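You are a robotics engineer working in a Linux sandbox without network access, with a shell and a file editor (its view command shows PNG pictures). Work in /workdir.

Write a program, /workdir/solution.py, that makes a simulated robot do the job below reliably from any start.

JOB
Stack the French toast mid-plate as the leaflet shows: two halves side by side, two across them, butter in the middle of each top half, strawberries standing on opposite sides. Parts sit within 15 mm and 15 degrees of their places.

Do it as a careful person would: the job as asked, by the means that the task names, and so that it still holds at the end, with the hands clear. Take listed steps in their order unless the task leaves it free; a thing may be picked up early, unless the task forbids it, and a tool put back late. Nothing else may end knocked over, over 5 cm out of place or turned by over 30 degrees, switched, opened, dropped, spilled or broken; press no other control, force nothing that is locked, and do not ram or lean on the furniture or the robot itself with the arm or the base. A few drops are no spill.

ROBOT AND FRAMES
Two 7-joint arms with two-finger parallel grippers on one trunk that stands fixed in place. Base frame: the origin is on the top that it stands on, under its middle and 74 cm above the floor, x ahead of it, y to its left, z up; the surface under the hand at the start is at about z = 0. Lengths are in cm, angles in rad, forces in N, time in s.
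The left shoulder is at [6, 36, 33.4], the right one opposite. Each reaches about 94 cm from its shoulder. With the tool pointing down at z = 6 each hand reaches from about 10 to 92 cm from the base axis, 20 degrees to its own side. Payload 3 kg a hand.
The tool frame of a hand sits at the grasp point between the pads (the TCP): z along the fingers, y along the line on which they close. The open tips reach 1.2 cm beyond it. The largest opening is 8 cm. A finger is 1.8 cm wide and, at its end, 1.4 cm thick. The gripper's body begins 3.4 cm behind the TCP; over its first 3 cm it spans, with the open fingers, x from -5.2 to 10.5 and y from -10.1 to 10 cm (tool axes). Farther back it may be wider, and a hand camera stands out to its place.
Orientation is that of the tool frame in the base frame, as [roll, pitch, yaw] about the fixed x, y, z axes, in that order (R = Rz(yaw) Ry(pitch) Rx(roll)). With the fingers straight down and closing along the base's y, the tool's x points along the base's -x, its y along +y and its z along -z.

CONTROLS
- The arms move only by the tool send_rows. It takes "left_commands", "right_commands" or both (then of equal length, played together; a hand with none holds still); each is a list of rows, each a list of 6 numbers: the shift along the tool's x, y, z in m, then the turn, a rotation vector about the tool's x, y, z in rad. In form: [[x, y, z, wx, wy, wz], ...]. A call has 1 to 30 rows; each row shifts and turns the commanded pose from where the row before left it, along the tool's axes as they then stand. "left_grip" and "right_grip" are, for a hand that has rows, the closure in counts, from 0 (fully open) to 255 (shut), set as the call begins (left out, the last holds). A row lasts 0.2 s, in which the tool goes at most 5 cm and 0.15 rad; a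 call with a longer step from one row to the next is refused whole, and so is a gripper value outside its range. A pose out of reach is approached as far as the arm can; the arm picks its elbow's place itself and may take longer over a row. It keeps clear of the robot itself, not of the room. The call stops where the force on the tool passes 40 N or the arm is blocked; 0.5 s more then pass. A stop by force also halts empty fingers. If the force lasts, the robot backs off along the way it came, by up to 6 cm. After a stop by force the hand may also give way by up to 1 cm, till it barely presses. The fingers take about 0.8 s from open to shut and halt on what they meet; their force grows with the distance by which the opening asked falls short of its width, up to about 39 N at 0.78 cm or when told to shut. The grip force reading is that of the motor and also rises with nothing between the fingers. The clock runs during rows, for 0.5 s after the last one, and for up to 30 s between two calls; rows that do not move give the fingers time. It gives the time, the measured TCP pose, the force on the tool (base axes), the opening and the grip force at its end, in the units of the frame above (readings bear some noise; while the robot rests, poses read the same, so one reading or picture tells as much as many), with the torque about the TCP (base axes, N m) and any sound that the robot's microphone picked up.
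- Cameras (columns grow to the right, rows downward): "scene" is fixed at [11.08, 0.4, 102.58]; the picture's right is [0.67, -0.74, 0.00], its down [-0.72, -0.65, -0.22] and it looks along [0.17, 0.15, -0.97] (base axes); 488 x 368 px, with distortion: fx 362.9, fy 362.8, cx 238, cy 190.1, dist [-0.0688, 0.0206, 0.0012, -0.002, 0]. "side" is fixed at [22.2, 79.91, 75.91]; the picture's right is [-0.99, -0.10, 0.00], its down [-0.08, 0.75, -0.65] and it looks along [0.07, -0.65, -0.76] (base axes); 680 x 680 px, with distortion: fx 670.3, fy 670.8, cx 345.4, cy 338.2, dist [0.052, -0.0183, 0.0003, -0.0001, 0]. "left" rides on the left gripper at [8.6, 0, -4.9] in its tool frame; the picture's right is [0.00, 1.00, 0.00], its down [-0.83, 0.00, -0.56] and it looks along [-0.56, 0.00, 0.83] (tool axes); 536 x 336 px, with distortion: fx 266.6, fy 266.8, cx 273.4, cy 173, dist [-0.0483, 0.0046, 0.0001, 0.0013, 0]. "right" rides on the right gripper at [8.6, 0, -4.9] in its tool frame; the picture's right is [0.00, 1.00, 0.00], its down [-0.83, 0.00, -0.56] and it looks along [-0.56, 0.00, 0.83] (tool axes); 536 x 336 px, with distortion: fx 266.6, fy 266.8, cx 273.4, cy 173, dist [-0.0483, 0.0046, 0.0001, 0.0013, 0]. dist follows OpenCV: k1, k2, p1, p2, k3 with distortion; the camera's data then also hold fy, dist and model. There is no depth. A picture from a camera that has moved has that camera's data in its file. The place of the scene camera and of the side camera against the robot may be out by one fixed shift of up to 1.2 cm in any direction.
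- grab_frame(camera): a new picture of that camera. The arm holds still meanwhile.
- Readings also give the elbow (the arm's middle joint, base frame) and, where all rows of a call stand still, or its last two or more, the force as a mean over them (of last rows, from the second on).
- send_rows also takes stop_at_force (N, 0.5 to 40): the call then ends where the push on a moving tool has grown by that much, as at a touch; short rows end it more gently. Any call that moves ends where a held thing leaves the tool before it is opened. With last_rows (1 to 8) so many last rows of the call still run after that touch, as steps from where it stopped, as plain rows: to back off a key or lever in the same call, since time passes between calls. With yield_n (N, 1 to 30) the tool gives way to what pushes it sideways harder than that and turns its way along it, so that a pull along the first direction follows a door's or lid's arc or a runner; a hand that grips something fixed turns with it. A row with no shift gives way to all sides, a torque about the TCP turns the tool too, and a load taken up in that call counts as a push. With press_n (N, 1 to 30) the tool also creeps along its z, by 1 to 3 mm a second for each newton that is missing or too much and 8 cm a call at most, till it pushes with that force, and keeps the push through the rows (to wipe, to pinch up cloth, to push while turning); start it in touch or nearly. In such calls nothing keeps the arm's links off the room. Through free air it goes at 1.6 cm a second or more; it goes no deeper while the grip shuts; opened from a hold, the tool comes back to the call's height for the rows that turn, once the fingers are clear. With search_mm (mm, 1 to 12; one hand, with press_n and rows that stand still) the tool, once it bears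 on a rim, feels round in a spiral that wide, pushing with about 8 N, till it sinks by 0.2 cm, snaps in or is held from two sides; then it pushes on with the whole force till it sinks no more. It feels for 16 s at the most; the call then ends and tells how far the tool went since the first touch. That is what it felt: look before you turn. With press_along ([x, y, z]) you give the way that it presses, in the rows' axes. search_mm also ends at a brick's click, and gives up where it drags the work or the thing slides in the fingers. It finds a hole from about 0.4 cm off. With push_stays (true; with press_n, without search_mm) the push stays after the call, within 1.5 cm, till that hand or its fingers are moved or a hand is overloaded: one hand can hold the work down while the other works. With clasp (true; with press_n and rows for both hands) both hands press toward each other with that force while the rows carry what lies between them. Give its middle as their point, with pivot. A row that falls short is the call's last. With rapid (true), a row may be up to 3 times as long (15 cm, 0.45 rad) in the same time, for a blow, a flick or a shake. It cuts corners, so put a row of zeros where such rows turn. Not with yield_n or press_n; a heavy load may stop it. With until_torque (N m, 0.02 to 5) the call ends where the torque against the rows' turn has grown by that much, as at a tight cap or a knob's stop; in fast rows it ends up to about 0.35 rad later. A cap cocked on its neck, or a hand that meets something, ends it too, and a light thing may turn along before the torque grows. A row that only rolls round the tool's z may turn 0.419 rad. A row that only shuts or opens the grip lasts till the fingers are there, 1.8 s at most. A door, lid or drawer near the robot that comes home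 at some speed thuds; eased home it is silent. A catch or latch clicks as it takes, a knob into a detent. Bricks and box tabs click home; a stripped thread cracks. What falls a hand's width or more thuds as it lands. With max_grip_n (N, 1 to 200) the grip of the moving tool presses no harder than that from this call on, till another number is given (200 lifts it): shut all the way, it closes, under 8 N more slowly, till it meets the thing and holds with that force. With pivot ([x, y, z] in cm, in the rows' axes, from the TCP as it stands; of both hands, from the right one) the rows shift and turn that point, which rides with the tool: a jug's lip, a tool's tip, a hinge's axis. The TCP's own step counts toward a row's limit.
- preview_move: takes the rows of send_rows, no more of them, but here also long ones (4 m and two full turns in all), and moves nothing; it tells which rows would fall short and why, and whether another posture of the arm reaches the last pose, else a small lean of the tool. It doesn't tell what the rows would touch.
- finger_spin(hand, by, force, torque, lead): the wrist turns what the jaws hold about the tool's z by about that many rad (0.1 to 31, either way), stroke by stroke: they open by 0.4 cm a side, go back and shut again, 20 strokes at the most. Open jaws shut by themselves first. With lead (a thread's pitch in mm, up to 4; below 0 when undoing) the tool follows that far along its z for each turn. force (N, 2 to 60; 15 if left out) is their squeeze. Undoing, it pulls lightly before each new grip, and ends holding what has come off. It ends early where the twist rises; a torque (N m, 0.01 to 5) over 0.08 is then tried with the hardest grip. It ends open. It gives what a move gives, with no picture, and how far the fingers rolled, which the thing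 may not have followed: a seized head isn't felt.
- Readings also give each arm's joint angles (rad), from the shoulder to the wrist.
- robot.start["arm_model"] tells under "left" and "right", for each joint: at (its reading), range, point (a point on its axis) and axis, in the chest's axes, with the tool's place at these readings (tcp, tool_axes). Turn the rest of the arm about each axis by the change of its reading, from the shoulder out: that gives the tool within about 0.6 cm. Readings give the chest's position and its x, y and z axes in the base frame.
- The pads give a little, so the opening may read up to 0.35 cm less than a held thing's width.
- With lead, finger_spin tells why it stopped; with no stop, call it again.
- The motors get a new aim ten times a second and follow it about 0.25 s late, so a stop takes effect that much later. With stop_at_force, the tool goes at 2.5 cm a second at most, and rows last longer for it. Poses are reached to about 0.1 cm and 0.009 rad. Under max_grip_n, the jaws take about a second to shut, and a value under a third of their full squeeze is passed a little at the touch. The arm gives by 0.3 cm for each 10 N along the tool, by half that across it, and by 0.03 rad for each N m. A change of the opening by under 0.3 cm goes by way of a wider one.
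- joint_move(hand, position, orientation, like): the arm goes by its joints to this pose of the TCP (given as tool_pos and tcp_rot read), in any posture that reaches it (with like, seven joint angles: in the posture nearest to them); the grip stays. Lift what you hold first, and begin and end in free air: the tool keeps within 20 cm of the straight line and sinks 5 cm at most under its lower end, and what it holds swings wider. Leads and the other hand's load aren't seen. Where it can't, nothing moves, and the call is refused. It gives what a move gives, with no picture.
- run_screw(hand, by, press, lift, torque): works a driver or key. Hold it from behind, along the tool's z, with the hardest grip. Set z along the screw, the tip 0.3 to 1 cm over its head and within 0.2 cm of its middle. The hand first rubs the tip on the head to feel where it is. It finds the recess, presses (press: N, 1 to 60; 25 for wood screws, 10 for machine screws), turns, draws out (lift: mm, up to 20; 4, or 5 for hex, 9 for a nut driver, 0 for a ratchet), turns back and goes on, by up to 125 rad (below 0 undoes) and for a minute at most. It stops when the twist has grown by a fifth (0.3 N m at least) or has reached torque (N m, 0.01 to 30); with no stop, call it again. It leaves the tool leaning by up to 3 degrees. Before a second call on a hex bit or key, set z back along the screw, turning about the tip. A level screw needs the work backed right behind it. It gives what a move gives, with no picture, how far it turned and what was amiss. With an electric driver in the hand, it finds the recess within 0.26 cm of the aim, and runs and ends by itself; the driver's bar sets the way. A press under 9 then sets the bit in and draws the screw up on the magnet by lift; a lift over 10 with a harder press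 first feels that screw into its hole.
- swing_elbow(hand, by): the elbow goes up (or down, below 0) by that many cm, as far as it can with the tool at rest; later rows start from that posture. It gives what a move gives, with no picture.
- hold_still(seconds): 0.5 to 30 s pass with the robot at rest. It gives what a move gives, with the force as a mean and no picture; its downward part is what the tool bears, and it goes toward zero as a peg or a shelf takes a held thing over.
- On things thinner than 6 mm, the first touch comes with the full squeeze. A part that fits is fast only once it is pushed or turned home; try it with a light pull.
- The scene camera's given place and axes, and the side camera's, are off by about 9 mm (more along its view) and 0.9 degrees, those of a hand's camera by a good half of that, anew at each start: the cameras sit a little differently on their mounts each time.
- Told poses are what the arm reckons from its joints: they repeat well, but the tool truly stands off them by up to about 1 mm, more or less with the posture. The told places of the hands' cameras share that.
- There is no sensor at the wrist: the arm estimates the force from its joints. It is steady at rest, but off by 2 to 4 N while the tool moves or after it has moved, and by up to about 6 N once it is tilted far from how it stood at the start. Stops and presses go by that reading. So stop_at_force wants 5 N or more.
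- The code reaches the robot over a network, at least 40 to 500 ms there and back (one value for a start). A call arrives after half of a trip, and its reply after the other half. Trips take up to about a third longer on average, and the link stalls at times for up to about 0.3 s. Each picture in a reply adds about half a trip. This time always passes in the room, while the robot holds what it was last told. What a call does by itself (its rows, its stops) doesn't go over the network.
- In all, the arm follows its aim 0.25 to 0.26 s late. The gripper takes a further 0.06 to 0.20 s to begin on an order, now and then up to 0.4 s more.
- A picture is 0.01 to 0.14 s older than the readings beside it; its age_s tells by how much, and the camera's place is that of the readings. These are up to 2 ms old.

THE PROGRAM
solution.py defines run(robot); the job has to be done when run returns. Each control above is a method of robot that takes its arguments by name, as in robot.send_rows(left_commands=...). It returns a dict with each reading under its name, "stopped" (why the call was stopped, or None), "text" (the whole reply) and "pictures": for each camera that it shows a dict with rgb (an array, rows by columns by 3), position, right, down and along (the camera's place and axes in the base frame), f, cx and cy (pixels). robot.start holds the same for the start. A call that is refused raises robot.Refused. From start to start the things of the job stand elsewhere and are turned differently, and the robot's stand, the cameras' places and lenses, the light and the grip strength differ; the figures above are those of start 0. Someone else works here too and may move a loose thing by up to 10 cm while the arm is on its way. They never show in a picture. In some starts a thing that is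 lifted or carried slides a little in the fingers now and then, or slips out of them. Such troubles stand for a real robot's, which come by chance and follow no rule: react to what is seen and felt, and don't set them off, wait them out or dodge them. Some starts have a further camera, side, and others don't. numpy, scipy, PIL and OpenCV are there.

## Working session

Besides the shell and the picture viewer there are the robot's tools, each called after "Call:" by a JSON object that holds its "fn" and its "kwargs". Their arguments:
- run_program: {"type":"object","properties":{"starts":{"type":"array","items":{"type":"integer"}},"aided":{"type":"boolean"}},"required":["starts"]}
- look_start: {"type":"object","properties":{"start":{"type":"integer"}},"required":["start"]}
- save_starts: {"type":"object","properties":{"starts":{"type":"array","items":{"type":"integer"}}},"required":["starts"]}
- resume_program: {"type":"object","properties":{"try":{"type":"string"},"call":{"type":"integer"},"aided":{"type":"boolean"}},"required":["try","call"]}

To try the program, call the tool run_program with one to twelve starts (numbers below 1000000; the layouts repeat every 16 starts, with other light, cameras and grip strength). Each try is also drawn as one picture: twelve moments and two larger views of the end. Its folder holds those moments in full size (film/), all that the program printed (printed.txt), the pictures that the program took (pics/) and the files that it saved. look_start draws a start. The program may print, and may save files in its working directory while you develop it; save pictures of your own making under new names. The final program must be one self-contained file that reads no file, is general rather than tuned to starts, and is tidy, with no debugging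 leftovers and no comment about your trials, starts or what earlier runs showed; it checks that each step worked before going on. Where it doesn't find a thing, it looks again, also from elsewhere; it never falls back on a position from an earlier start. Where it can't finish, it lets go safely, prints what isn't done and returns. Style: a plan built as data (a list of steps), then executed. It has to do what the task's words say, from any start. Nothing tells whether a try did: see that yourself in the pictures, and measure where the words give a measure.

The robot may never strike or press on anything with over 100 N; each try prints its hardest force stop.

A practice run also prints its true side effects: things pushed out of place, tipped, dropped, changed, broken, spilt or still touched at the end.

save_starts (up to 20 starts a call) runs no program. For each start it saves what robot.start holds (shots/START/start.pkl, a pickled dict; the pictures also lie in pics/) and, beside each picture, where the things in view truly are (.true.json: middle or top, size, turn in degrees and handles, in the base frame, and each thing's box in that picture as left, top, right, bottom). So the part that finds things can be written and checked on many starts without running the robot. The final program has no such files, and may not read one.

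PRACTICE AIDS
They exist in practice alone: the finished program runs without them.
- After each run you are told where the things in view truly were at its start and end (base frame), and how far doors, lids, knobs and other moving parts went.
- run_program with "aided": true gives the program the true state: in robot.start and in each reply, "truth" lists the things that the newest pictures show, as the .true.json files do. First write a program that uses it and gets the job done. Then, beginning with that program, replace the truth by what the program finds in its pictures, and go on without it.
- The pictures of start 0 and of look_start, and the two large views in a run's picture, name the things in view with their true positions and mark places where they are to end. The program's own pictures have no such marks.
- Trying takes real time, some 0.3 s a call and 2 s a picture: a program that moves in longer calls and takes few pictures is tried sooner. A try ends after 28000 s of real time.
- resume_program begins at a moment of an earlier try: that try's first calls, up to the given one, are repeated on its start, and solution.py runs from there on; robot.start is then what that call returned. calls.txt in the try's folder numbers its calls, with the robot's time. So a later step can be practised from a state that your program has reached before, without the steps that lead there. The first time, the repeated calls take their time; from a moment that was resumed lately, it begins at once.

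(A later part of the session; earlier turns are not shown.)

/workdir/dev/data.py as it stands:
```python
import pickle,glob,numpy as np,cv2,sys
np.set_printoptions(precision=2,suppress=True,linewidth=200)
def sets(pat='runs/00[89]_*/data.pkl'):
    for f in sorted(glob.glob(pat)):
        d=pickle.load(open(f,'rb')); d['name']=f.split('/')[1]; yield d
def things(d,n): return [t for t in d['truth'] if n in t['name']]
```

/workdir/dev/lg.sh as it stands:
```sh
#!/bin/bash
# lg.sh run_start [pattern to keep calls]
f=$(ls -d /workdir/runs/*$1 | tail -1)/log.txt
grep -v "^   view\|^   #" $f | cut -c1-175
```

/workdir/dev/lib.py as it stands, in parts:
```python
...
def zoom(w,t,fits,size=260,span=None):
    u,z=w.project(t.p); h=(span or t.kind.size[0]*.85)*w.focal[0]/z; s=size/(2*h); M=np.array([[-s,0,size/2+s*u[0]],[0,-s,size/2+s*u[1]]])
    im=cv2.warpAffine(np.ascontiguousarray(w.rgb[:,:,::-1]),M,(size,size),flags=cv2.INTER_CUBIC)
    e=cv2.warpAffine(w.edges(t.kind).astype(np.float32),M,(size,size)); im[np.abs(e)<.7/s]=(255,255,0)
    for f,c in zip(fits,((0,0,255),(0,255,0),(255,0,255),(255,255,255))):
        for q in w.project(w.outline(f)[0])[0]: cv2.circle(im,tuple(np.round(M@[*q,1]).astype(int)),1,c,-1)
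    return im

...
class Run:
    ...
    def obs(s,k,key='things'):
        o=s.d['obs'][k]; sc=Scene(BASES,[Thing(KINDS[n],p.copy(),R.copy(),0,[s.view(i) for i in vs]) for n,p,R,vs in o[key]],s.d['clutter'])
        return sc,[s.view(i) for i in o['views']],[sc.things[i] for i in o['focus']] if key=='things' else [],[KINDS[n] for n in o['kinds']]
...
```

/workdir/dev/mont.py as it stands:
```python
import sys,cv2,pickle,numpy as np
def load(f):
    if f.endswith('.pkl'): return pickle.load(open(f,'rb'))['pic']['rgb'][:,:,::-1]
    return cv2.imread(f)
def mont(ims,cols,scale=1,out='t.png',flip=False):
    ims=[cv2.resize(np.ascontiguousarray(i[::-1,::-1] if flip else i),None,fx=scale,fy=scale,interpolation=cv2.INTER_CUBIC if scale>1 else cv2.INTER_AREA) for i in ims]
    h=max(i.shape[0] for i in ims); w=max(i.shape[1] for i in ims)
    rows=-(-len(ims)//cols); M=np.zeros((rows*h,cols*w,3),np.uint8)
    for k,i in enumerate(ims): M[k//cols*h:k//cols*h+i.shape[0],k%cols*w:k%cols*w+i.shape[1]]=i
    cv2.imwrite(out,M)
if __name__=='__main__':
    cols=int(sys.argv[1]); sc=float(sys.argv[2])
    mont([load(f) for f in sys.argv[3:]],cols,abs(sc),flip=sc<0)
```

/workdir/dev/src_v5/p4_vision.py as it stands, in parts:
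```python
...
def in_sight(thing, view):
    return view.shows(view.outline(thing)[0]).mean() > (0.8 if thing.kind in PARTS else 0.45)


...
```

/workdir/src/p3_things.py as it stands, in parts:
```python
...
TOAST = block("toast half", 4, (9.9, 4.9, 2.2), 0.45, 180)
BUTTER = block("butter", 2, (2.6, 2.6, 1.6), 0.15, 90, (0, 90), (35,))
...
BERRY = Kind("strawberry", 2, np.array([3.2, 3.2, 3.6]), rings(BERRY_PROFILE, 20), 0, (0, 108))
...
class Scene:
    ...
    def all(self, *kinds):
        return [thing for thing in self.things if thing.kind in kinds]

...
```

Call:
{"fn": "run_program", "kwargs": {"starts": [105,108,109,97,99,102], "aided": false}}

```text
start 105: the program ran to its end; ended at 712 s after 423 calls; force stops 0; side effects: none; picture: runs/020_start105/film.png
truly, at the start (base frame, cm): breakfast plate middle [32.2, 0.3, 1.1], turned -87.0 degrees; french toast half middle [36.5, 35.7, 1.6], turned -134.0 degrees; french toast half middle [34.3, 22.1, 1.6], turned -134.0 degrees; butter piece middle [16.6, -32.7, 1.3], turned -92.0 degrees; hulled strawberry middle [21.9, -27.6, 3.0], turned 75.0 degrees; french toast half middle [28.6, 27.8, 1.6], turned -136.0 degrees; french toast half middle [42.2, 30.0, 1.6], turned -137.0 degrees; butter piece middle [32.5, -26.1, 2.0], turned 85.0 degrees; hulled strawberry middle [13.5, -7.1, 1.8], turned 53.0 degrees; serving leaflet middle [62.3, 8.2, 13.3], turned -92.0 degrees; large skillet middle [41.4, 34.9, 3.6], turned -135.0 degrees; orange napkin middle [52.0, -23.6, 0.7], its own corners [[38.8, -27.6, 0.1], [64.5, -28.5, 0.1], [65.1, -15.2, 0.1], [38.9, -17.8, 0.1]], 46% lying open; striped towel middle [50.9, -47.3, 0.5], its own corners [[43.3, -33.0, 0.1], [42.4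, -61.3, 0.1], [62.6, -61.4, 0.1], [60.4, -32.9, 0.1]], 48% lying open
truly, at the end (base frame, cm): breakfast plate middle [32.2, 0.3, 1.1], turned -87.0 degrees; french toast half middle [32.4, -2.4, 3.8], turned -180.0 degrees; french toast half middle [29.6, 0.4, 1.6], turned -90.0 degrees; butter piece middle [32.1, 3.0, 5.7], turned -179.0 degrees; hulled strawberry middle [32.1, 8.2, 2.3], turned 149.0 degrees; french toast half middle [34.9, 0.4, 1.6], turned -90.0 degrees; french toast half middle [32.3, 3.1, 3.8], turned 180.0 degrees; butter piece middle [32.2, -2.5, 5.7], turned 90.0 degrees; hulled strawberry middle [32.1, -7.4, 2.3], turned 53.0 degrees; folded yellow t-shirt middle [41.5, -80.5, 3.1], turned -89.0 degrees; folded yellow t-shirt middle [42.5, -80.1, 1.0], turned -91.0 degrees; teal t-shirt middle [13.9, -80.9, 3.3], its own corners (two of the hem, then the upper outer ends) [[18.4, -80.3, 0.3], [14.3, -79.7, 0.1], [9.2, -73.7, 0.1], [15.8, -91.1, 0.1]], the middle of its top edge [8.5, -82.3, 0.7], 21% lying open; striped towel middle [50.9, -47.3, 0.5], its own corners [[43.3, -33.0, 0.1], [42.4, -61.3, 0.1], [62.6, -61.4, 0.1], [60.4, -32.9, 0.1]], 48% lying open; large skillet middle [41.4, 34.9, 3.6], turned -135.0 degrees

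start 108: the program ran to its end; ended at 948 s after 484 calls; force stops 0; side effects: none; picture: runs/020_start108/film.png
truly, at the start (base frame, cm): breakfast plate middle [31.8, -16.4, 1.1], turned -90.0 degrees; french toast half middle [36.5, 20.7, 1.6], turned -133.0 degrees; french toast half middle [34.3, 7.1, 1.6], turned -134.0 degrees; butter piece middle [17.4, -50.9, 0.8], turned -134.0 degrees; hulled strawberry middle [24.4, -30.8, 1.3], turned 180.0 degrees; french toast half middle [28.6, 12.8, 1.6], turned -136.0 degrees; french toast half middle [42.2, 15.0, 1.6], turned -137.0 degrees; butter piece middle [14.8, -26.8, 0.8], turned 2.0 degrees; hulled strawberry middle [32.1, -40.3, 3.0], turned 176.0 degrees; serving leaflet middle [62.0, -6.4, 13.3], turned -92.0 degrees; orange napkin middle [52.0, -38.6, 0.7], its own corners [[38.8, -42.5, 0.1], [64.5, -43.5, 0.1], [65.1, -30.2, 0.1], [38.9, -32.7, 0.1]], 46% lying open; striped towel middle [51.0, -62.3, 0.5], its own corners [[43.3, -48.0, 0.1], [42.4, -76.3, 0.1], [62.6, -76.4, 0.1], [60.4, -47.9, 0.1]], 48% lying open; large skillet middle [41.4, 19.9, 3.6], turned -135.0 degrees; garnish board middle [26.2, -43.0, 0.6], turned 0.0 degrees
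truly, at the end (base frame, cm): breakfast plate middle [31.8, -16.4, 1.1], turned -90.0 degrees; french toast half middle [31.9, -13.7, 3.8], turned 180.0 degrees; french toast half middle [29.0, -16.3, 1.6], turned -90.0 degrees; butter piece middle [31.7, -18.7, 5.7], turned 90.0 degrees; hulled strawberry middle [31.8, -8.7, 2.3], turned 38.0 degrees; french toast half middle [34.4, -16.4, 1.6], turned -90.0 degrees; french toast half middle [31.9, -19.1, 3.8], turned -180.0 degrees; butter piece middle [31.7, -13.7, 5.7], turned 0.0 degrees; hulled strawberry middle [31.7, -24.2, 2.3], turned 110.0 degrees; striped towel middle [51.0, -62.3, 0.5], its own corners [[43.3, -48.0, 0.1], [42.4, -76.3, 0.1], [62.6, -76.4, 0.1], [60.4, -47.9, 0.1]], 48% lying open; garnish board middle [26.5, -43.1, 0.6], turned 2.0 degrees

start 109: the program ran to its end; ended at 797 s after 508 calls; force stops 0; side effects: none; picture: runs/020_start109/film.png
truly, at the start (base frame, cm): breakfast plate middle [31.2, -16.2, 1.1], turned -94.0 degrees; french toast half middle [36.5, 20.7, 1.6], turned -134.0 degrees; french toast half middle [34.3, 7.1, 1.6], turned -134.0 degrees; butter piece middle [17.5, -49.3, 1.3], turned 98.0 degrees; hulled strawberry middle [22.7, -55.6, 1.3], turned 42.0 degrees; french toast half middle [19.4, 7.5, 1.1], turned -56.0 degrees; french toast half middle [42.2, 15.0, 1.6], turned -137.0 degrees; butter piece middle [15.6, -53.8, 0.8], turned 89.0 degrees; hulled strawberry middle [32.3, -34.8, 3.0], turned -49.0 degrees; serving leaflet middle [62.2, -6.0, 13.3], turned -92.0 degrees; teal t-shirt middle [13.9, -95.9, 3.3], its own corners (two of the hem, then the upper outer ends) [[18.4, -95.3, 0.3], [14.3, -94.7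, 0.1], [9.2, -88.7, 0.1], [15.8, -106.1, 0.1]], the middle of its top edge [8.5, -97.3, 0.7], 21% lying open; large skillet middle [41.4, 19.9, 3.6], turned -135.0 degrees; folded yellow t-shirt middle [41.5, -95.5, 3.1], turned -89.0 degrees
truly, at the end (base frame, cm): breakfast plate middle [31.2, -16.2, 1.1], turned -94.0 degrees; french toast half middle [31.3, -18.8, 3.8], turned -180.0 degrees; french toast half middle [28.5, -16.2, 1.6], turned -90.0 degrees; butter piece middle [31.2, -13.5, 5.7], turned 90.0 degrees; hulled strawberry middle [31.2, -8.5, 2.3], turned -171.0 degrees; french toast half middle [31.2, -13.4, 3.8], turned 180.0 degrees; french toast half middle [34.0, -16.1, 1.6], turned -90.0 degrees; butter piece middle [31.2, -18.7, 5.7], turned -90.0 degrees; hulled strawberry middle [31.3, -24.0, 2.3], turned -147.0 degrees; striped towel middle [50.9, -62.3, 0.5], its own corners [[43.3, -48.0, 0.1], [42.4, -76.3, 0.1], [62.6, -76.4, 0.1], [60.4, -47.9, 0.1]], 48% lying open; garnish board middle [26.2, -43.0, 0.6], turned 0.0 degrees
Could not set down the far bottom half: stopped in row 9 (left hand): the held thing left the tool; the commanded pose is now the measured one
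Could not set down the left top half: the toast half does not seem to be where it was

start 97: the program ran to its end; ended at 625 s after 416 calls; force stops 0; side effects: none; picture: runs/020_start97/film.png
truly, at the start (base frame, cm): breakfast plate middle [30.5, 4.1, 1.1], turned -94.0 degrees; french toast half middle [36.9, 40.9, 1.6], turned -136.0 degrees; french toast half middle [34.1, 27.5, 1.6], turned -136.0 degrees; butter piece middle [23.1, -13.0, 1.5], turned -176.0 degrees; hulled strawberry middle [32.3, -19.5, 3.0], turned 95.0 degrees; french toast half middle [28.7, 33.3, 1.6], turned -138.0 degrees; french toast half middle [42.3, 35.1, 1.6], turned -139.0 degrees; butter piece middle [15.0, -21.4, 0.8], turned -160.0 degrees; hulled strawberry middle [34.8, -29.5, 1.8], turned -118.0 degrees; serving leaflet middle [62.1, 16.9, 13.3], turned -90.0 degrees; large skillet middle [41.7, 39.9, 3.6], turned -137.0 degrees; orange napkin middle [52.0, -18.6, 0.7], its own corners [[38.8, -22.5, 0.1], [64.5, -23.5, 0.1], [65.1, -10.2, 0.1], [38.9, -12.7, 0.1]], 46% lying open; striped towel middle [50.9, -42.3, 0.5], its own corners [[43.3, -28.0, 0.1], [42.4, -56.3, 0.1], [62.6, -56.4, 0.1], [60.4, -27.9, 0.1]], 48% lying open; garnish board middle [26.2, -23.0, 0.6], turned 0.0 degrees
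truly, at the end (base frame, cm): breakfast plate middle [30.5, 4.1, 1.1], turned -94.0 degrees; french toast half middle [30.5, 1.5, 3.8], turned -180.0 degrees; french toast half middle [33.2, 4.3, 1.6], turned -90.0 degrees; butter piece middle [30.3, 6.9, 5.7], turned -180.0 degrees; hulled strawberry middle [30.5, -3.7, 2.3], turned -129.0 degrees; french toast half middle [30.4, 6.9, 3.8], turned 180.0 degrees; french toast half middle [27.8, 4.2, 1.6], turned -90.0 degrees; butter piece middle [30.5, 1.5, 5.7], turned 180.0 degrees; hulled strawberry middle [30.5, 12.1, 2.3], turned -35.0 degrees; folded yellow t-shirt middle [41.5, -75.5, 3.1], turned -89.0 degrees; folded yellow t-shirt middle [42.5, -75.0, 1.0], turned -91.0 degrees; teal t-shirt middle [13.9, -75.9, 3.3], its own corners (two of the hem, then the upper outer ends) [[18.4, -75.3, 0.3], [14.3, -74.6, 0.1], [9.2, -68.7, 0.1], [15.8, -86.1, 0.1]], the middle of its top edge [8.5, -77.3, 0.7], 21% lying open; large skillet middle [41.7, 39.9, 3.6], turned -137.0 degrees; striped towel middle [50.9, -42.3, 0.5], its own corners [[43.3, -28.0, 0.1], [42.4, -56.3, 0.1], [62.6, -56.4, 0.1], [60.4, -27.9, 0.1]], 48% lying open

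start 99: the program ran to its end; ended at 797 s after 493 calls; force stops 0; side effects: none; picture: runs/020_start99/film.png
truly, at the start (base frame, cm): breakfast plate middle [30.0, 11.2, 1.1], turned -92.0 degrees; french toast half middle [36.5, 50.7, 1.6], turned -133.0 degrees; french toast half middle [34.3, 37.1, 1.6], turned -134.0 degrees; butter piece middle [13.1, -1.9, 0.8], turned -33.0 degrees; hulled strawberry middle [15.2, -15.2, 1.8], turned 122.0 degrees; french toast half middle [28.6, 42.8, 1.6], turned -136.0 degrees; french toast half middle [42.2, 45.0, 1.6], turned -137.0 degrees; butter piece middle [18.5, -8.7, 1.7], turned -131.0 degrees; hulled strawberry middle [24.1, -25.4, 1.3], turned -147.0 degrees; orange napkin middle [52.0, -8.6, 0.7], its own corners [[38.8, -12.5, 0.1], [64.5, -13.5, 0.1], [65.1, -0.2, 0.1], [38.9, -2.7, 0.1]], 46% lying open; serving leaflet middle [62.3, 24.5, 13.3], turned -89.0 degrees; large skillet middle [41.3, 49.9, 3.6], turned -135.0 degrees; striped towel middle [50.9, -32.3, 0.5], its own corners [[43.3, -18.0, 0.1], [42.4, -46.3, 0.1], [62.6, -46.4, 0.1], [60.4, -17.9, 0.1]], 48% lying open; garnish board middle [26.2, -13.0, 0.6], turned 0.0 degrees
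truly, at the end (base frame, cm): breakfast plate middle [30.0, 11.2, 1.1], turned -92.0 degrees; french toast half middle [32.6, 11.3, 1.6], turned -90.0 degrees; french toast half middle [29.9, 8.5, 3.8], turned -180.0 degrees; butter piece middle [29.7, 8.5, 5.7], turned 0.0 degrees; hulled strawberry middle [29.9, 3.4, 2.3], turned 21.0 degrees; french toast half middle [30.0, 13.9, 3.8], turned -180.0 degrees; french toast half middle [27.3, 11.3, 1.6], turned -90.0 degrees; butter piece middle [29.7, 13.8, 5.7], turned -90.0 degrees; hulled strawberry middle [29.9, 18.9, 2.3], turned -35.0 degrees; folded yellow t-shirt middle [41.5, -65.5, 3.1], turned -89.0 degrees; folded yellow t-shirt middle [42.5, -65.0, 1.0], turned -91.0 degrees; teal t-shirt middle [13.9, -65.9, 3.3], its own corners (two of the hem, then the upper outer ends) [[18.4, -65.3, 0.3], [14.3, -64.6, 0.1], [9.2, -58.7, 0.1], [15.8, -76.1, 0.1]], the middle of its top edge [8.5, -67.3, 0.7], 21% lying open; large skillet middle [41.3, 49.9, 3.6], turned -135.0 degrees
Could not set down the left top half: the toast half does not seem to be where it was

start 102: the program ran to its end; ended at 666 s after 415 calls; force stops 0; side effects: none; picture: runs/020_start102/film.png
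truly, at the start (base frame, cm): breakfast plate middle [32.0, -1.5, 1.1], turned -90.0 degrees; french toast half middle [36.5, 35.7, 1.6], turned -134.0 degrees; french toast half middle [34.3, 22.1, 1.6], turned -134.0 degrees; butter piece middle [32.2, -39.5, 1.3], turned -174.0 degrees; hulled strawberry middle [35.8, -20.0, 1.8], turned 100.0 degrees; french toast half middle [28.6, 27.8, 1.6], turned -136.0 degrees; french toast half middle [42.2, 30.0, 1.6], turned -137.0 degrees; butter piece middle [27.7, -17.3, 0.8], turned -88.0 degrees; hulled strawberry middle [34.8, -31.2, 1.8], turned -106.0 degrees; serving leaflet middle [62.4, 7.5, 13.3], turned -90.0 degrees; orange napkin middle [52.0, -23.6, 0.7], its own corners [[38.8, -27.6, 0.1], [64.5, -28.5, 0.1], [65.1, -15.2, 0.1], [38.9, -17.8, 0.1]], 46% lying open; large skillet middle [41.4, 34.9, 3.6], turned -135.0 degrees; striped towel middle [50.9, -47.3, 0.5], its own corners [[43.3, -33.0, 0.1], [42.4, -61.3, 0.1], [62.6, -61.4, 0.1], [60.4, -32.9, 0.1]], 48% lying open; garnish board middle [26.2, -28.0, 0.6], turned 0.0 degrees
truly, at the end (base frame, cm): breakfast plate middle [32.0, -1.5, 1.1], turned -90.0 degrees; french toast half middle [32.0, 1.1, 3.8], turned 180.0 degrees; french toast half middle [29.2, -1.4, 1.6], turned -90.0 degrees; butter piece middle [32.0, 1.2, 5.7], turned 0.0 degrees; hulled strawberry middle [32.0, -9.3, 2.3], turned 12.0 degrees; french toast half middle [32.0, -4.3, 3.8], turned -180.0 degrees; french toast half middle [34.6, -1.5, 1.6], turned -90.0 degrees; butter piece middle [31.9, -4.1, 5.7], turned -90.0 degrees; hulled strawberry middle [31.9, 6.4, 2.3], turned -20.0 degrees; folded yellow t-shirt middle [41.5, -80.5, 3.1], turned -89.0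 degrees; folded yellow t-shirt middle [42.5, -80.1, 1.0], turned -91.0 degrees; teal t-shirt middle [13.9, -80.9, 3.3], its own corners (two of the hem, then the upper outer ends) [[18.4, -80.3, 0.3], [14.3, -79.7, 0.1], [9.2, -73.7, 0.1], [15.8, -91.1, 0.1]], the middle of its top edge [8.5, -82.3, 0.7], 21% lying open; striped towel middle [50.9, -47.3, 0.5], its own corners [[43.3, -33.0, 0.1], [42.4, -61.3, 0.1], [62.6, -61.4, 0.1], [60.4, -32.9, 0.1]], 48% lying open; large skillet middle [41.4, 34.9, 3.6], turned -135.0 degrees
```

```bash
cd /workdir && ls runs/020_start108 && python3 dev/dig.py 020 | cut -c1-175
```

```text
calls.txt
film
film.png
log.txt
pics
printed.txt
run.pkl
solution.py
== 020_start102 cpu 74 wall 471 calls 415 pics 90
STEP set down the left top half 0
 obs 24 DENIED board [ 26.16 -28.06 0.6 ] yaw 180 tilt 0 d 0.37 moved 0.09
STEP lay butter on the left top half 0
 CARRY right butter [ 32.28 -39.42 1.3 ] y-83 l39 gap 4.3/2.60 -> [ 36.5 -44.5 0.8] y90 l-30 tcp [ 32.32 -39.8 2.17] [ 36.5 -45.17 1.9 ]
 SURPRISE inspect 0.25 [68, 69] seen 96 unseen 0 bad 0 shift [0.06 0.35 0.02] butter [ 36.5 -44.5 0.8] yaw 180 tilt 0 d 0.00
== 020_start105 cpu 82 wall 514 calls 423 pics 89
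STEP lay butter on the left top half 0
 CARRY left butter [ 16.57 -32.7 1.3 ] y177 l-30 gap 8.0/2.60 -> [ 29. -22. 2.] y60 l45 tcp [ 18.01 -30.57 3.01] [ 29.65 -20.87 4.07]
== 020_start108 cpu 114 wall 637 calls 484 pics 106
STEP lay butter on the left top half 0
 SURPRISE inspect 0.28 [68, 69] seen 96 unseen 0 bad 25 shift [-0.04 -0.23 -0.33] butter [ 31.71 -13.69 5.7 ] yaw -0 tilt 0 d 0.00
 obs 41 fit butter [ 31.72 -13.9 5.7 ] yaw 80 tilt 0 d 0.48 moved 0.21
STEP stand a strawberry on the right 0
 CARRY left strawberry [ 24.38 -31.03 1.41] y75 l32 gap 5.1/3.37 -> [20. -2.5 1.41] y-150 l32 tcp [ 24.66 -31.46 2.16] [20.11 -2. 2.24]
 SURPRISE inspect 0.26 [80, 81] seen 96 unseen 0 bad 0 shift [-0.36 -0.03 -0.11] strawb [20. -2.5 1.41] yaw -30 tilt 108 d 0.00
 obs 47 DENIED butter [ 31.61 -13.67 5.7 ] yaw -3 tilt 0 d 0.40 moved 0.04
STEP stand a strawberry on the right 1
 SURPRISE inspect 0.23 [84, 85] seen 96 unseen 0 bad 0 shift [0.24 0.22 0.01] strawb [ 31.96 -40.52 3. ] yaw 1 tilt 0 d 0.14
STEP stand a strawberry on the left 0
 CARRY left strawberry [19.6 -2.53 1.41] y73 l-34 gap 4.9/3.21 -> [23. 0.5 1.8] y-150 l50 tcp [19.87 -2.19 2.15] [22.24 0.25 1.85]
 SURPRISE inspect 0.66 [96, 97] seen 96 unseen 0 bad 1 shift [-0.93 -0.12 -0.04] strawb [23. 0.5 1.8] yaw 121 tilt 0 d 0.00
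STEP stand a strawberry on the left 1
 obs 57 DENIED butter [ 31.65 -18.81 5.7 ] yaw -1 tilt 0 d 0.36 moved 0.03
STEP check the finished plate 0
 obs 59 fit butter [ 31.62 -13.71 5.7 ] yaw -2 tilt 0 d 0.45 moved 0.05
== 020_start109 cpu 102 wall 591 calls 508 pics 110
STEP set down the far bottom half 0
 TROUBLE stopped in row 9 (left hand): the held thing left the tool; the commanded pose is now the measured one
 obs 9 NEW toast [42.17 15.12 1.6 ] yaw 43 tilt 0 d 0.17 
STEP set down the left top half 1
 SURPRISE confirm 0.38 [52] seen 48 unseen 0 bad 18 shift [ 0.3 -0.12 -0.17] toast [16.6 11.42 1.1 ] yaw 124 tilt 0 d 0.27
 SURPRISE confirm 0.50 [53] seen 48 unseen 0 bad 24 shift [ 0.16 -0.18 -0.13] toast [16.6 11.42 1.1 ] yaw 124 tilt 0 d 0.27
 TROUBLE the toast half does not seem to be where it was
STEP set down the left top half 2
 SURPRISE confirm 0.30 [56] seen 47 unseen 1 bad 14 shift [ 0.32 -0.13 -0.15] toast [16.58 11.46 1.1 ] yaw 124 tilt 0 d 0.31
 SURPRISE confirm 0.54 [57] seen 48 unseen 0 bad 26 shift [ 0.2 -0.33 -0.16] toast [16.58 11.46 1.1 ] yaw 124 tilt 0 d 0.31
STEP lay butter on the left top half 0
 CARRY right butter [ 17.61 -49.21 1.35] y8 l39 gap 4.3/2.61 -> [ 29. -61. 0.8] y0 l45 tcp [ 17.98 -49.16 2.26] [ 29.47 -61. 2.1 ]
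 SURPRISE inspect 0.23 [82, 83] seen 96 unseen 0 bad 0 shift [ 0.33 -0.01 0.03] butter [ 29. -61. 0.8] yaw -90 tilt 0 d 0.00
STEP stand a strawberry on the left 0
 CARRY right strawberry [ 22.75 -55.52 1.41] y100 l-30 gap 4.9/3.18 -> [ 30.5 -49. 3. ] y-120 l58 tcp [ 22.67 -55.06 2.17] [ 30.11 -49.68 2.91]
 SURPRISE inspect 0.47 [100, 101] seen 96 unseen 0 bad 0 shift [-0.27 -0.62 -0.01] strawb [ 30.5 -49. 3. ] yaw 150 tilt 0 d 0.00
== 020_start97 cpu 76 wall 468 calls 416 pics 90
STEP push the far bottom half home 0
 obs 14 DENIED board [ 26.22 -22.96 0.6 ] yaw -0 tilt 0 d 0.29 moved 0.03
STEP lay butter on the right top half 0
 SURPRISE inspect 0.23 [62, 63] seen 96 unseen 0 bad 22 shift [ 0.19 0.1 -0.21] butter [30.43 1.5 5.7 ] yaw 0 tilt 0 d 0.00
STEP lay butter on the left top half 0
 CARRY left butter [ 23.17 -12.82 1.5 ] y94 l24 gap 4.3/2.61 -> [ 24.5 -17.5 2. ] y120 l-8 tcp [ 23.16 -12.57 2.45] [ 24.65 -17.76 3.19]
== 020_start99 cpu 102 wall 590 calls 493 pics 106
STEP set down the left top half 0
 SURPRISE confirm 0.97 [43] seen 38 unseen 10 bad 37 shift [-0.27 0.28 -0. ] toast [28.51 42.71 1.6 ] yaw 44 tilt 0 d 0.12
 TROUBLE the toast half does not seem to be where it was
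STEP set down the left top half 1
 SURPRISE inspect 0.93 [44, 45] seen 96 unseen 0 bad 89 shift [-0.27 0.57 0.04] toast [28.51 42.71 1.6 ] yaw 44 tilt 0 d 0.12
STEP lay butter on the left top half 0
 CARRY right butter [18.48 -8.77 1.74] y39 l8 gap 4.9/3.20 -> [23. -7. 2.] y60 l32 tcp [18.54 -8.72 2.73] [23.24 -6.58 3.3 ]
 SURPRISE inspect 0.54 [74, 75] seen 96 unseen 0 bad 0 shift [-0.35 -0.69 -0.04] butter [23. -7. 2.] yaw -21 tilt 0 d 0.00
STEP stand a strawberry on the left 0
 CARRY left strawberry [ 24.18 -25.44 1.41] y-87 l0 gap 4.9/3.18 -> [ 29. -17.5 2.61] y-90 l0 tcp [ 24.13 -24.68 2.25] [ 29. -16.74 3.53]
STEP stand a strawberry on the left 1
 CARRY left strawberry [ 28.89 -17.34 2.61] y90 l-38 gap 4.9/3.18 -> [ 29. -16. 3.] y-30 l54 tcp [ 28.89 -16.95 3.33] [ 29.61 -16.35 2.9 ]
 SURPRISE inspect 0.39 [96, 97] seen 96 unseen 0 bad 0 shift [ 0.39 -0.39 -0.01] strawb [ 29. -16. 3.] yaw -120 tilt 0 d 0.00
```

View /workdir/runs/020_start108/film.png

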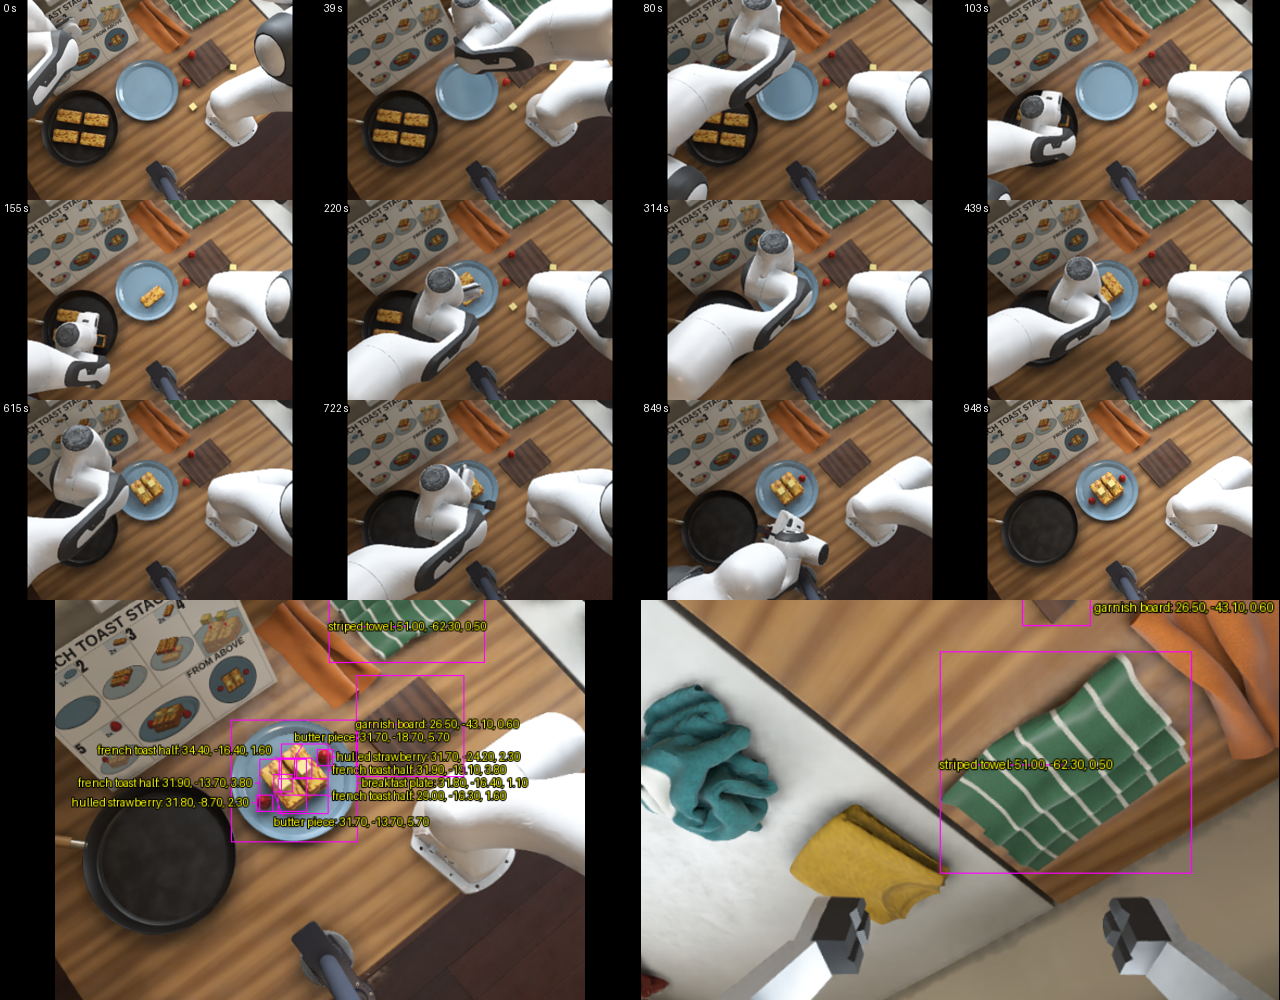

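```bash
cd /workdir && dev/lg.sh 020_start108 | grep -n "" | sed -n '/lay butter on the left top half 0/,/stand a strawberry on the right 1/p' | cut -c1-170; cat dev/show.py; cat dev/lib.py; python3 dev/show.py 020_start108 obs41
```

```text
53:STEP lay butter on the left top half 0 cpu 71 wall 370
54:  obs 39 fit butter [ 14.76 -26.9    0.8 ] yaw 3 tilt 0 d 0.15 moved 0.07
55:  CARRY left butter [ 14.76 -26.9    0.8 ] y-132 l-24 gap 4.6/3.55 -> [ 31.71 -13.69   5.7 ] y-135 l-24 tcp [ 15.72 -25.84   1.88] [ 32.72 -12.67   6.86]
56:  SURPRISE inspect 0.28 [68, 69] seen 96 unseen 0 bad 25 shift [-0.04 -0.23 -0.33] butter [ 31.71 -13.69   5.7 ] yaw -0 tilt 0 d 0.00
57:  obs 41 fit butter [ 31.72 -13.9    5.7 ] yaw 80 tilt 0 d 0.48 moved 0.21
58:STEP lay butter on the left top half 1 cpu 80 wall 422
59:  CARRY left butter [ 31.72 -13.9    5.7 ] y-100 l0 gap 4.3/2.60 -> [ 31.71 -13.69   5.7 ] y-90 l0 tcp [ 31.72 -13.9    6.75] [ 31.71 -13.69   6.83]
60:  obs 43 fit butter [ 31.6  -13.71   5.7 ] yaw -1 tilt 0 d 0.17 moved 0.11
61:STEP stand a strawberry on the right 0 cpu 83 wall 447
62:  obs 44 fit board [ 26.17 -43.07   0.6 ] yaw -180 tilt 0 d 0.28 moved 0.05
63:  obs 45 fit strawb [ 24.38 -31.03   1.41] yaw -165 tilt 108 d 0.18 moved 0.11
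64:  CARRY left strawberry [ 24.38 -31.03   1.41] y75 l32 gap 5.1/3.37 -> [20.   -2.5   1.41] y-150 l32 tcp [ 24.66 -31.46   2.16] [20.11 -2.    2.24]
65:  SURPRISE inspect 0.26 [80, 81] seen 96 unseen 0 bad 0 shift [-0.36 -0.03 -0.11] strawb [20.   -2.5   1.41] yaw -30 tilt 108 d 0.00
66:  obs 47 DENIED butter [ 31.61 -13.67   5.7 ] yaw -3 tilt 0 d 0.40 moved 0.04
67:  obs 47 fit strawb [19.61 -2.51  1.41] yaw -30 tilt 108 d 0.13 moved 0.39
68:STEP stand a strawberry on the right 1 cpu 93 wall 498
exec(open('dev/lib.py').read())
# show.py run obs... : views of each observation with masks and fitted outlines
r=Run(sys.argv[1]); ims=[]
for k in sys.argv[2:]:
    if k[0]=='v': ims.append(draw(r.view(int(k[1:])),kinds=())); continue
    sc,V,_,_=r.obs(int(k),'after' if 'after' in r.d['obs'][int(k)] else 'things')
    ims+=[draw(w,kinds=PARTS+(PLATE,),fits=sc.things) for w in V]
mont(ims,2 if len(ims)<5 else 3,1.5 if len(ims)<5 else 1,flip=True)
import sys; sys.path.insert(0,'/workdir/dev')
from data import *
from mont import mont
exec(''.join(open(f).read() for f in sorted(glob.glob('/workdir/src/p[1-5]_*.py'))))
def mk(v,cam=None):
    w=View(v['pic'],cam or Camera(),v['pose'],v['gap']); w.rgb=np.clip(np.exp(w.log)-6,0,255).astype(np.uint8); return w
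def tint(d,hand):
    pl=np.array(things(d,'plate')[0]['centre']); o=[]
    for v in d['views']:
        if v['hand']==hand and v['tag']=='cal':
            w=mk(v); u=w.project(pl+lattice(np.arange(-7,8.),np.arange(-7,8.),[-.6]))[0]
            o.append([np.median(w.sample(c,u,0)) for c in w.chroma()])
    return np.mean(o,0)-PLATE_TINT
COL={PLATE:(255,120,0),PAN:(0,255,0),BOARD:(255,0,255),TOAST:(0,255,255),BUTTER:(255,255,255),BERRY:(255,255,0)}
def draw(w,kinds=COL,fits=()):
    im=np.ascontiguousarray(w.rgb[:,:,::-1]); im[cv2.morphologyEx(w.blocked,cv2.MORPH_GRADIENT,disc(1))>0]=(90,90,90)
    for k in kinds: im[np.abs(w.edges(k)-.5)<.3]=COL[k]
    for t in fits:
        for u in w.project(w.outline(t)[0])[0]: cv2.circle(im,(int(round(u[0])),int(round(u[1]))),1 if t.kind in GROUND else 0,(0,0,255) if t.kind is not BERRY else (0,255,0),-1)
    return im
NAME={PLATE:'plate',PAN:'skillet',BOARD:'board',TOAST:'toast',BUTTER:'butter',BERRY:'straw'}
BASES=[np.array([6,36.]),np.array([6,-36.])]
def err(d,t):
    ts=things(d,NAME[t.kind])
    if not ts: return None
    g=min(ts,key=lambda g:np.linalg.norm(g['centre']-t.p)); e=t.p-g['centre']
    if t.kind is PAN: e=e+8.45*np.array([-np.cos(np.radians(g['yaw'])),-np.sin(np.radians(g['yaw'])),0]); e[2]=0
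    tl=t.tilt if t.kind is BERRY else min(t.tilt,180-t.tilt); gt=g['tilt'] if t.kind is BERRY else min(g['tilt'],180-g['tilt'])
    sy=t.kind.symmetry; ey=((t.yaw-g['yaw']+sy/2)%sy-sy/2)*(1) if sy and gt<5 else 0
    return e,tl,gt,ey
def setup(d):
    sc=Scene(BASES); cams={h:Camera() for h in HANDS}; V=[mk(v,cams[v['hand']]) for v in d['views']]
    for w,v in zip(V,d['views']): w.tag,w.hand=v['tag'],v['hand']
    update(sc,[w for w in V if w.tag=='survey'],kinds=[PLATE]); pl=sc.all(PLATE)[0]; P=[]
    for h in HANDS:
        calibrate(cams[h],[w for w in V if w.hand==h and w.tag in('survey','cal') and in_sight(pl,w)],pl); P.append(err(d,pl)[0][:2])
        for w in V:
            if w.hand==h: w.refresh()
    return sc,cams,V,P
def crop(w,t,im,size=260,span=None):
    u,z=w.project(t.p); h=(span or t.kind.size[0]*.85)*w.focal[0]/z; s=size/(2*h)
    return cv2.warpAffine(im,np.array([[-s,0,size/2+s*u[0]],[0,-s,size/2+s*u[1]]]),(size,size),flags=cv2.INTER_NEAREST)
def true(d,kind):
    return [(Thing(kind,np.array(g['centre'],float),turn(UP,g['yaw'])),g) for g in things(d,NAME[kind])]
def zoom(w,t,fits,size=260,span=None):
    u,z=w.project(t.p); h=(span or t.kind.size[0]*.85)*w.focal[0]/z; s=size/(2*h); M=np.array([[-s,0,size/2+s*u[0]],[0,-s,size/2+s*u[1]]])
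    im=cv2.warpAffine(np.ascontiguousarray(w.rgb[:,:,::-1]),M,(size,size),flags=cv2.INTER_CUBIC)
    e=cv2.warpAffine(w.edges(t.kind).astype(np.float32),M,(size,size)); im[np.abs(e)<.7/s]=(255,255,0)
    for f,c in zip(fits,((0,0,255),(0,255,0),(255,0,255),(255,255,255))):
        for q in w.project(w.outline(f)[0])[0]: cv2.circle(im,tuple(np.round(M@[*q,1]).astype(int)),1,c,-1)
    return im

KINDS={k.name:k for k in GROUND+PARTS}
class Run:
    def __init__(s,n):
        s.dir=sorted(glob.glob(f'/workdir/runs/*{n}' if 'start' in str(n) else f'/workdir/runs/{int(n):03d}_*'))[-1]; s.d=pickle.load(open(s.dir+'/run.pkl','rb')); s.cams={h:Camera(*c) for h,c in s.d['cams'].items()}; s.V={}
    def view(s,i):
        if i not in s.V: v=s.d['views'][i]; w=s.V[i]=mk(v,s.cams[v['hand']]); w.n=i; w.truth=v['truth']; w.note_dishes(Scene(BASES,[Thing(KINDS[n],p,R) for n,p,R,_ in [o for o in s.d['obs'] if 'after' in o and min(o['views'],default=0)<=i][-1]['after']]))
        return s.V[i]
    def obs(s,k,key='things'):
        o=s.d['obs'][k]; sc=Scene(BASES,[Thing(KINDS[n],p.copy(),R.copy(),0,[s.view(i) for i in vs]) for n,p,R,vs in o[key]],s.d['clutter'])
        return sc,[s.view(i) for i in o['views']],[sc.things[i] for i in o['focus']] if key=='things' else [],[KINDS[n] for n in o['kinds']]
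def th(t): return f'{t.kind.name[:6]} {t.p} yaw {t.yaw:.0f} tilt {t.tilt:.0f} d {t.doubt:.2f}'Traceback (most recent call last):
  File "/workdir/dev/show.py", line 6, in <module>
    sc,V,_,_=r.obs(int(k),'after' if 'after' in r.d['obs'][int(k)] else 'things')
                   ~~~^^^
ValueError: invalid literal for int() with base 10: 'obs41'
```

View /workdir/t.png

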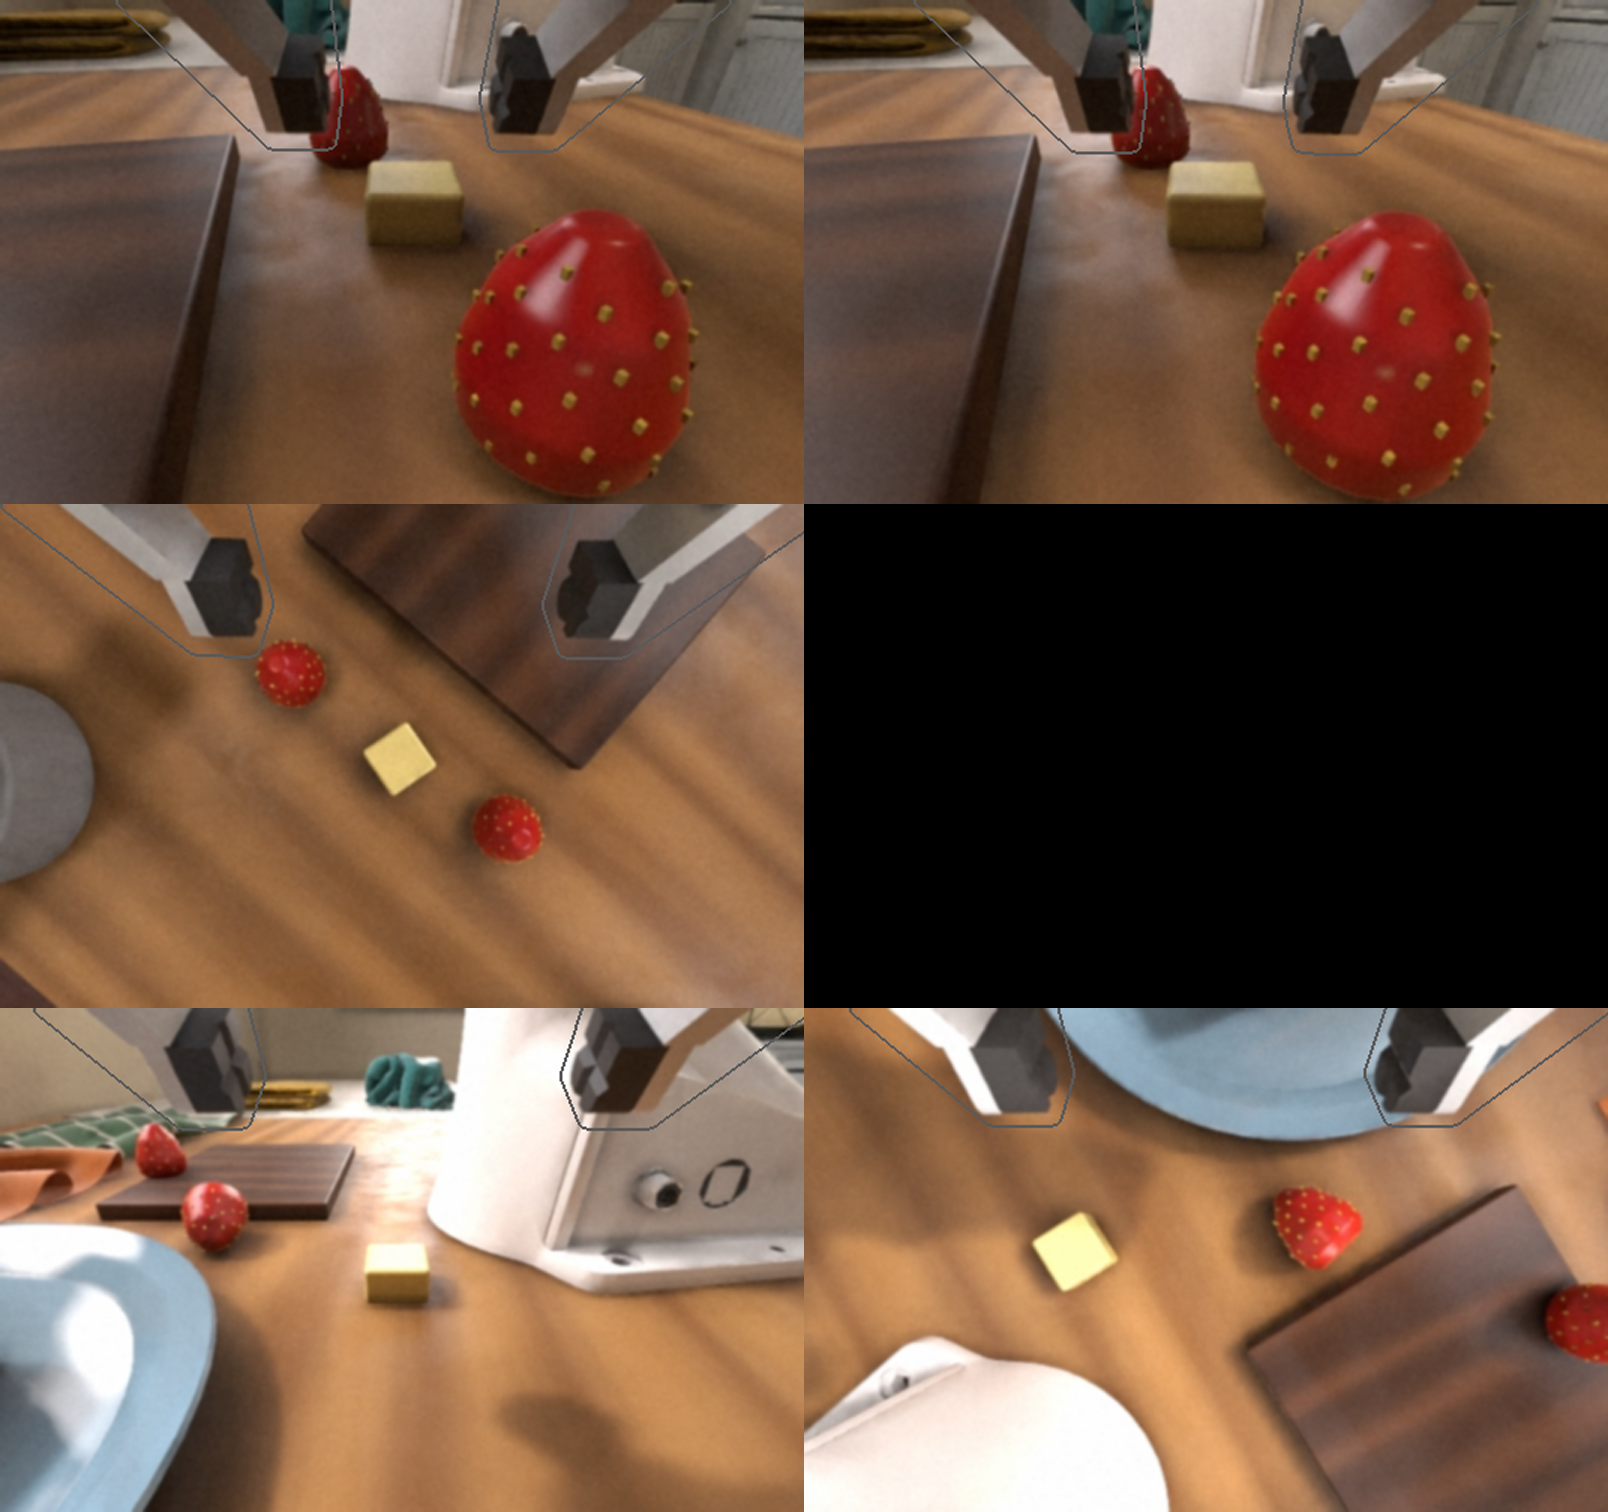

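```bash
cd /workdir && cat > dev/zoomobs.py <<'P'
exec(open('dev/lib.py').read())
# zoomobs.py kind run:obs ... : zoomed crops of parts of this kind on the stack
kind={'butter':BUTTER,'toast':TOAST,'berry':BERRY}[sys.argv[1]]; ims=[]
for a in sys.argv[2:]:
    n,k=a.split(':'); r=Run(n); sc,V,_,_=r.obs(int(k),'after')
    for t in sc.all(kind):
        if kind is BUTTER and t.p[2]<4: continue
        for w in V:
            if in_sight(t,w): ims.append(zoom(w,t,[t],size=240,span=t.kind.size[0]*1.3)); cv2.putText(ims[-1],f'{n[-3:]} v{w.n}',(3,14),0,.45,(255,255,255))
mont(ims,6,1)
P
python3 dev/zoomobs.py butter 020_start108:41 020_start108:43 020_start108:47 020_start108:57 020_start108:59
```

```text
(no output)
```

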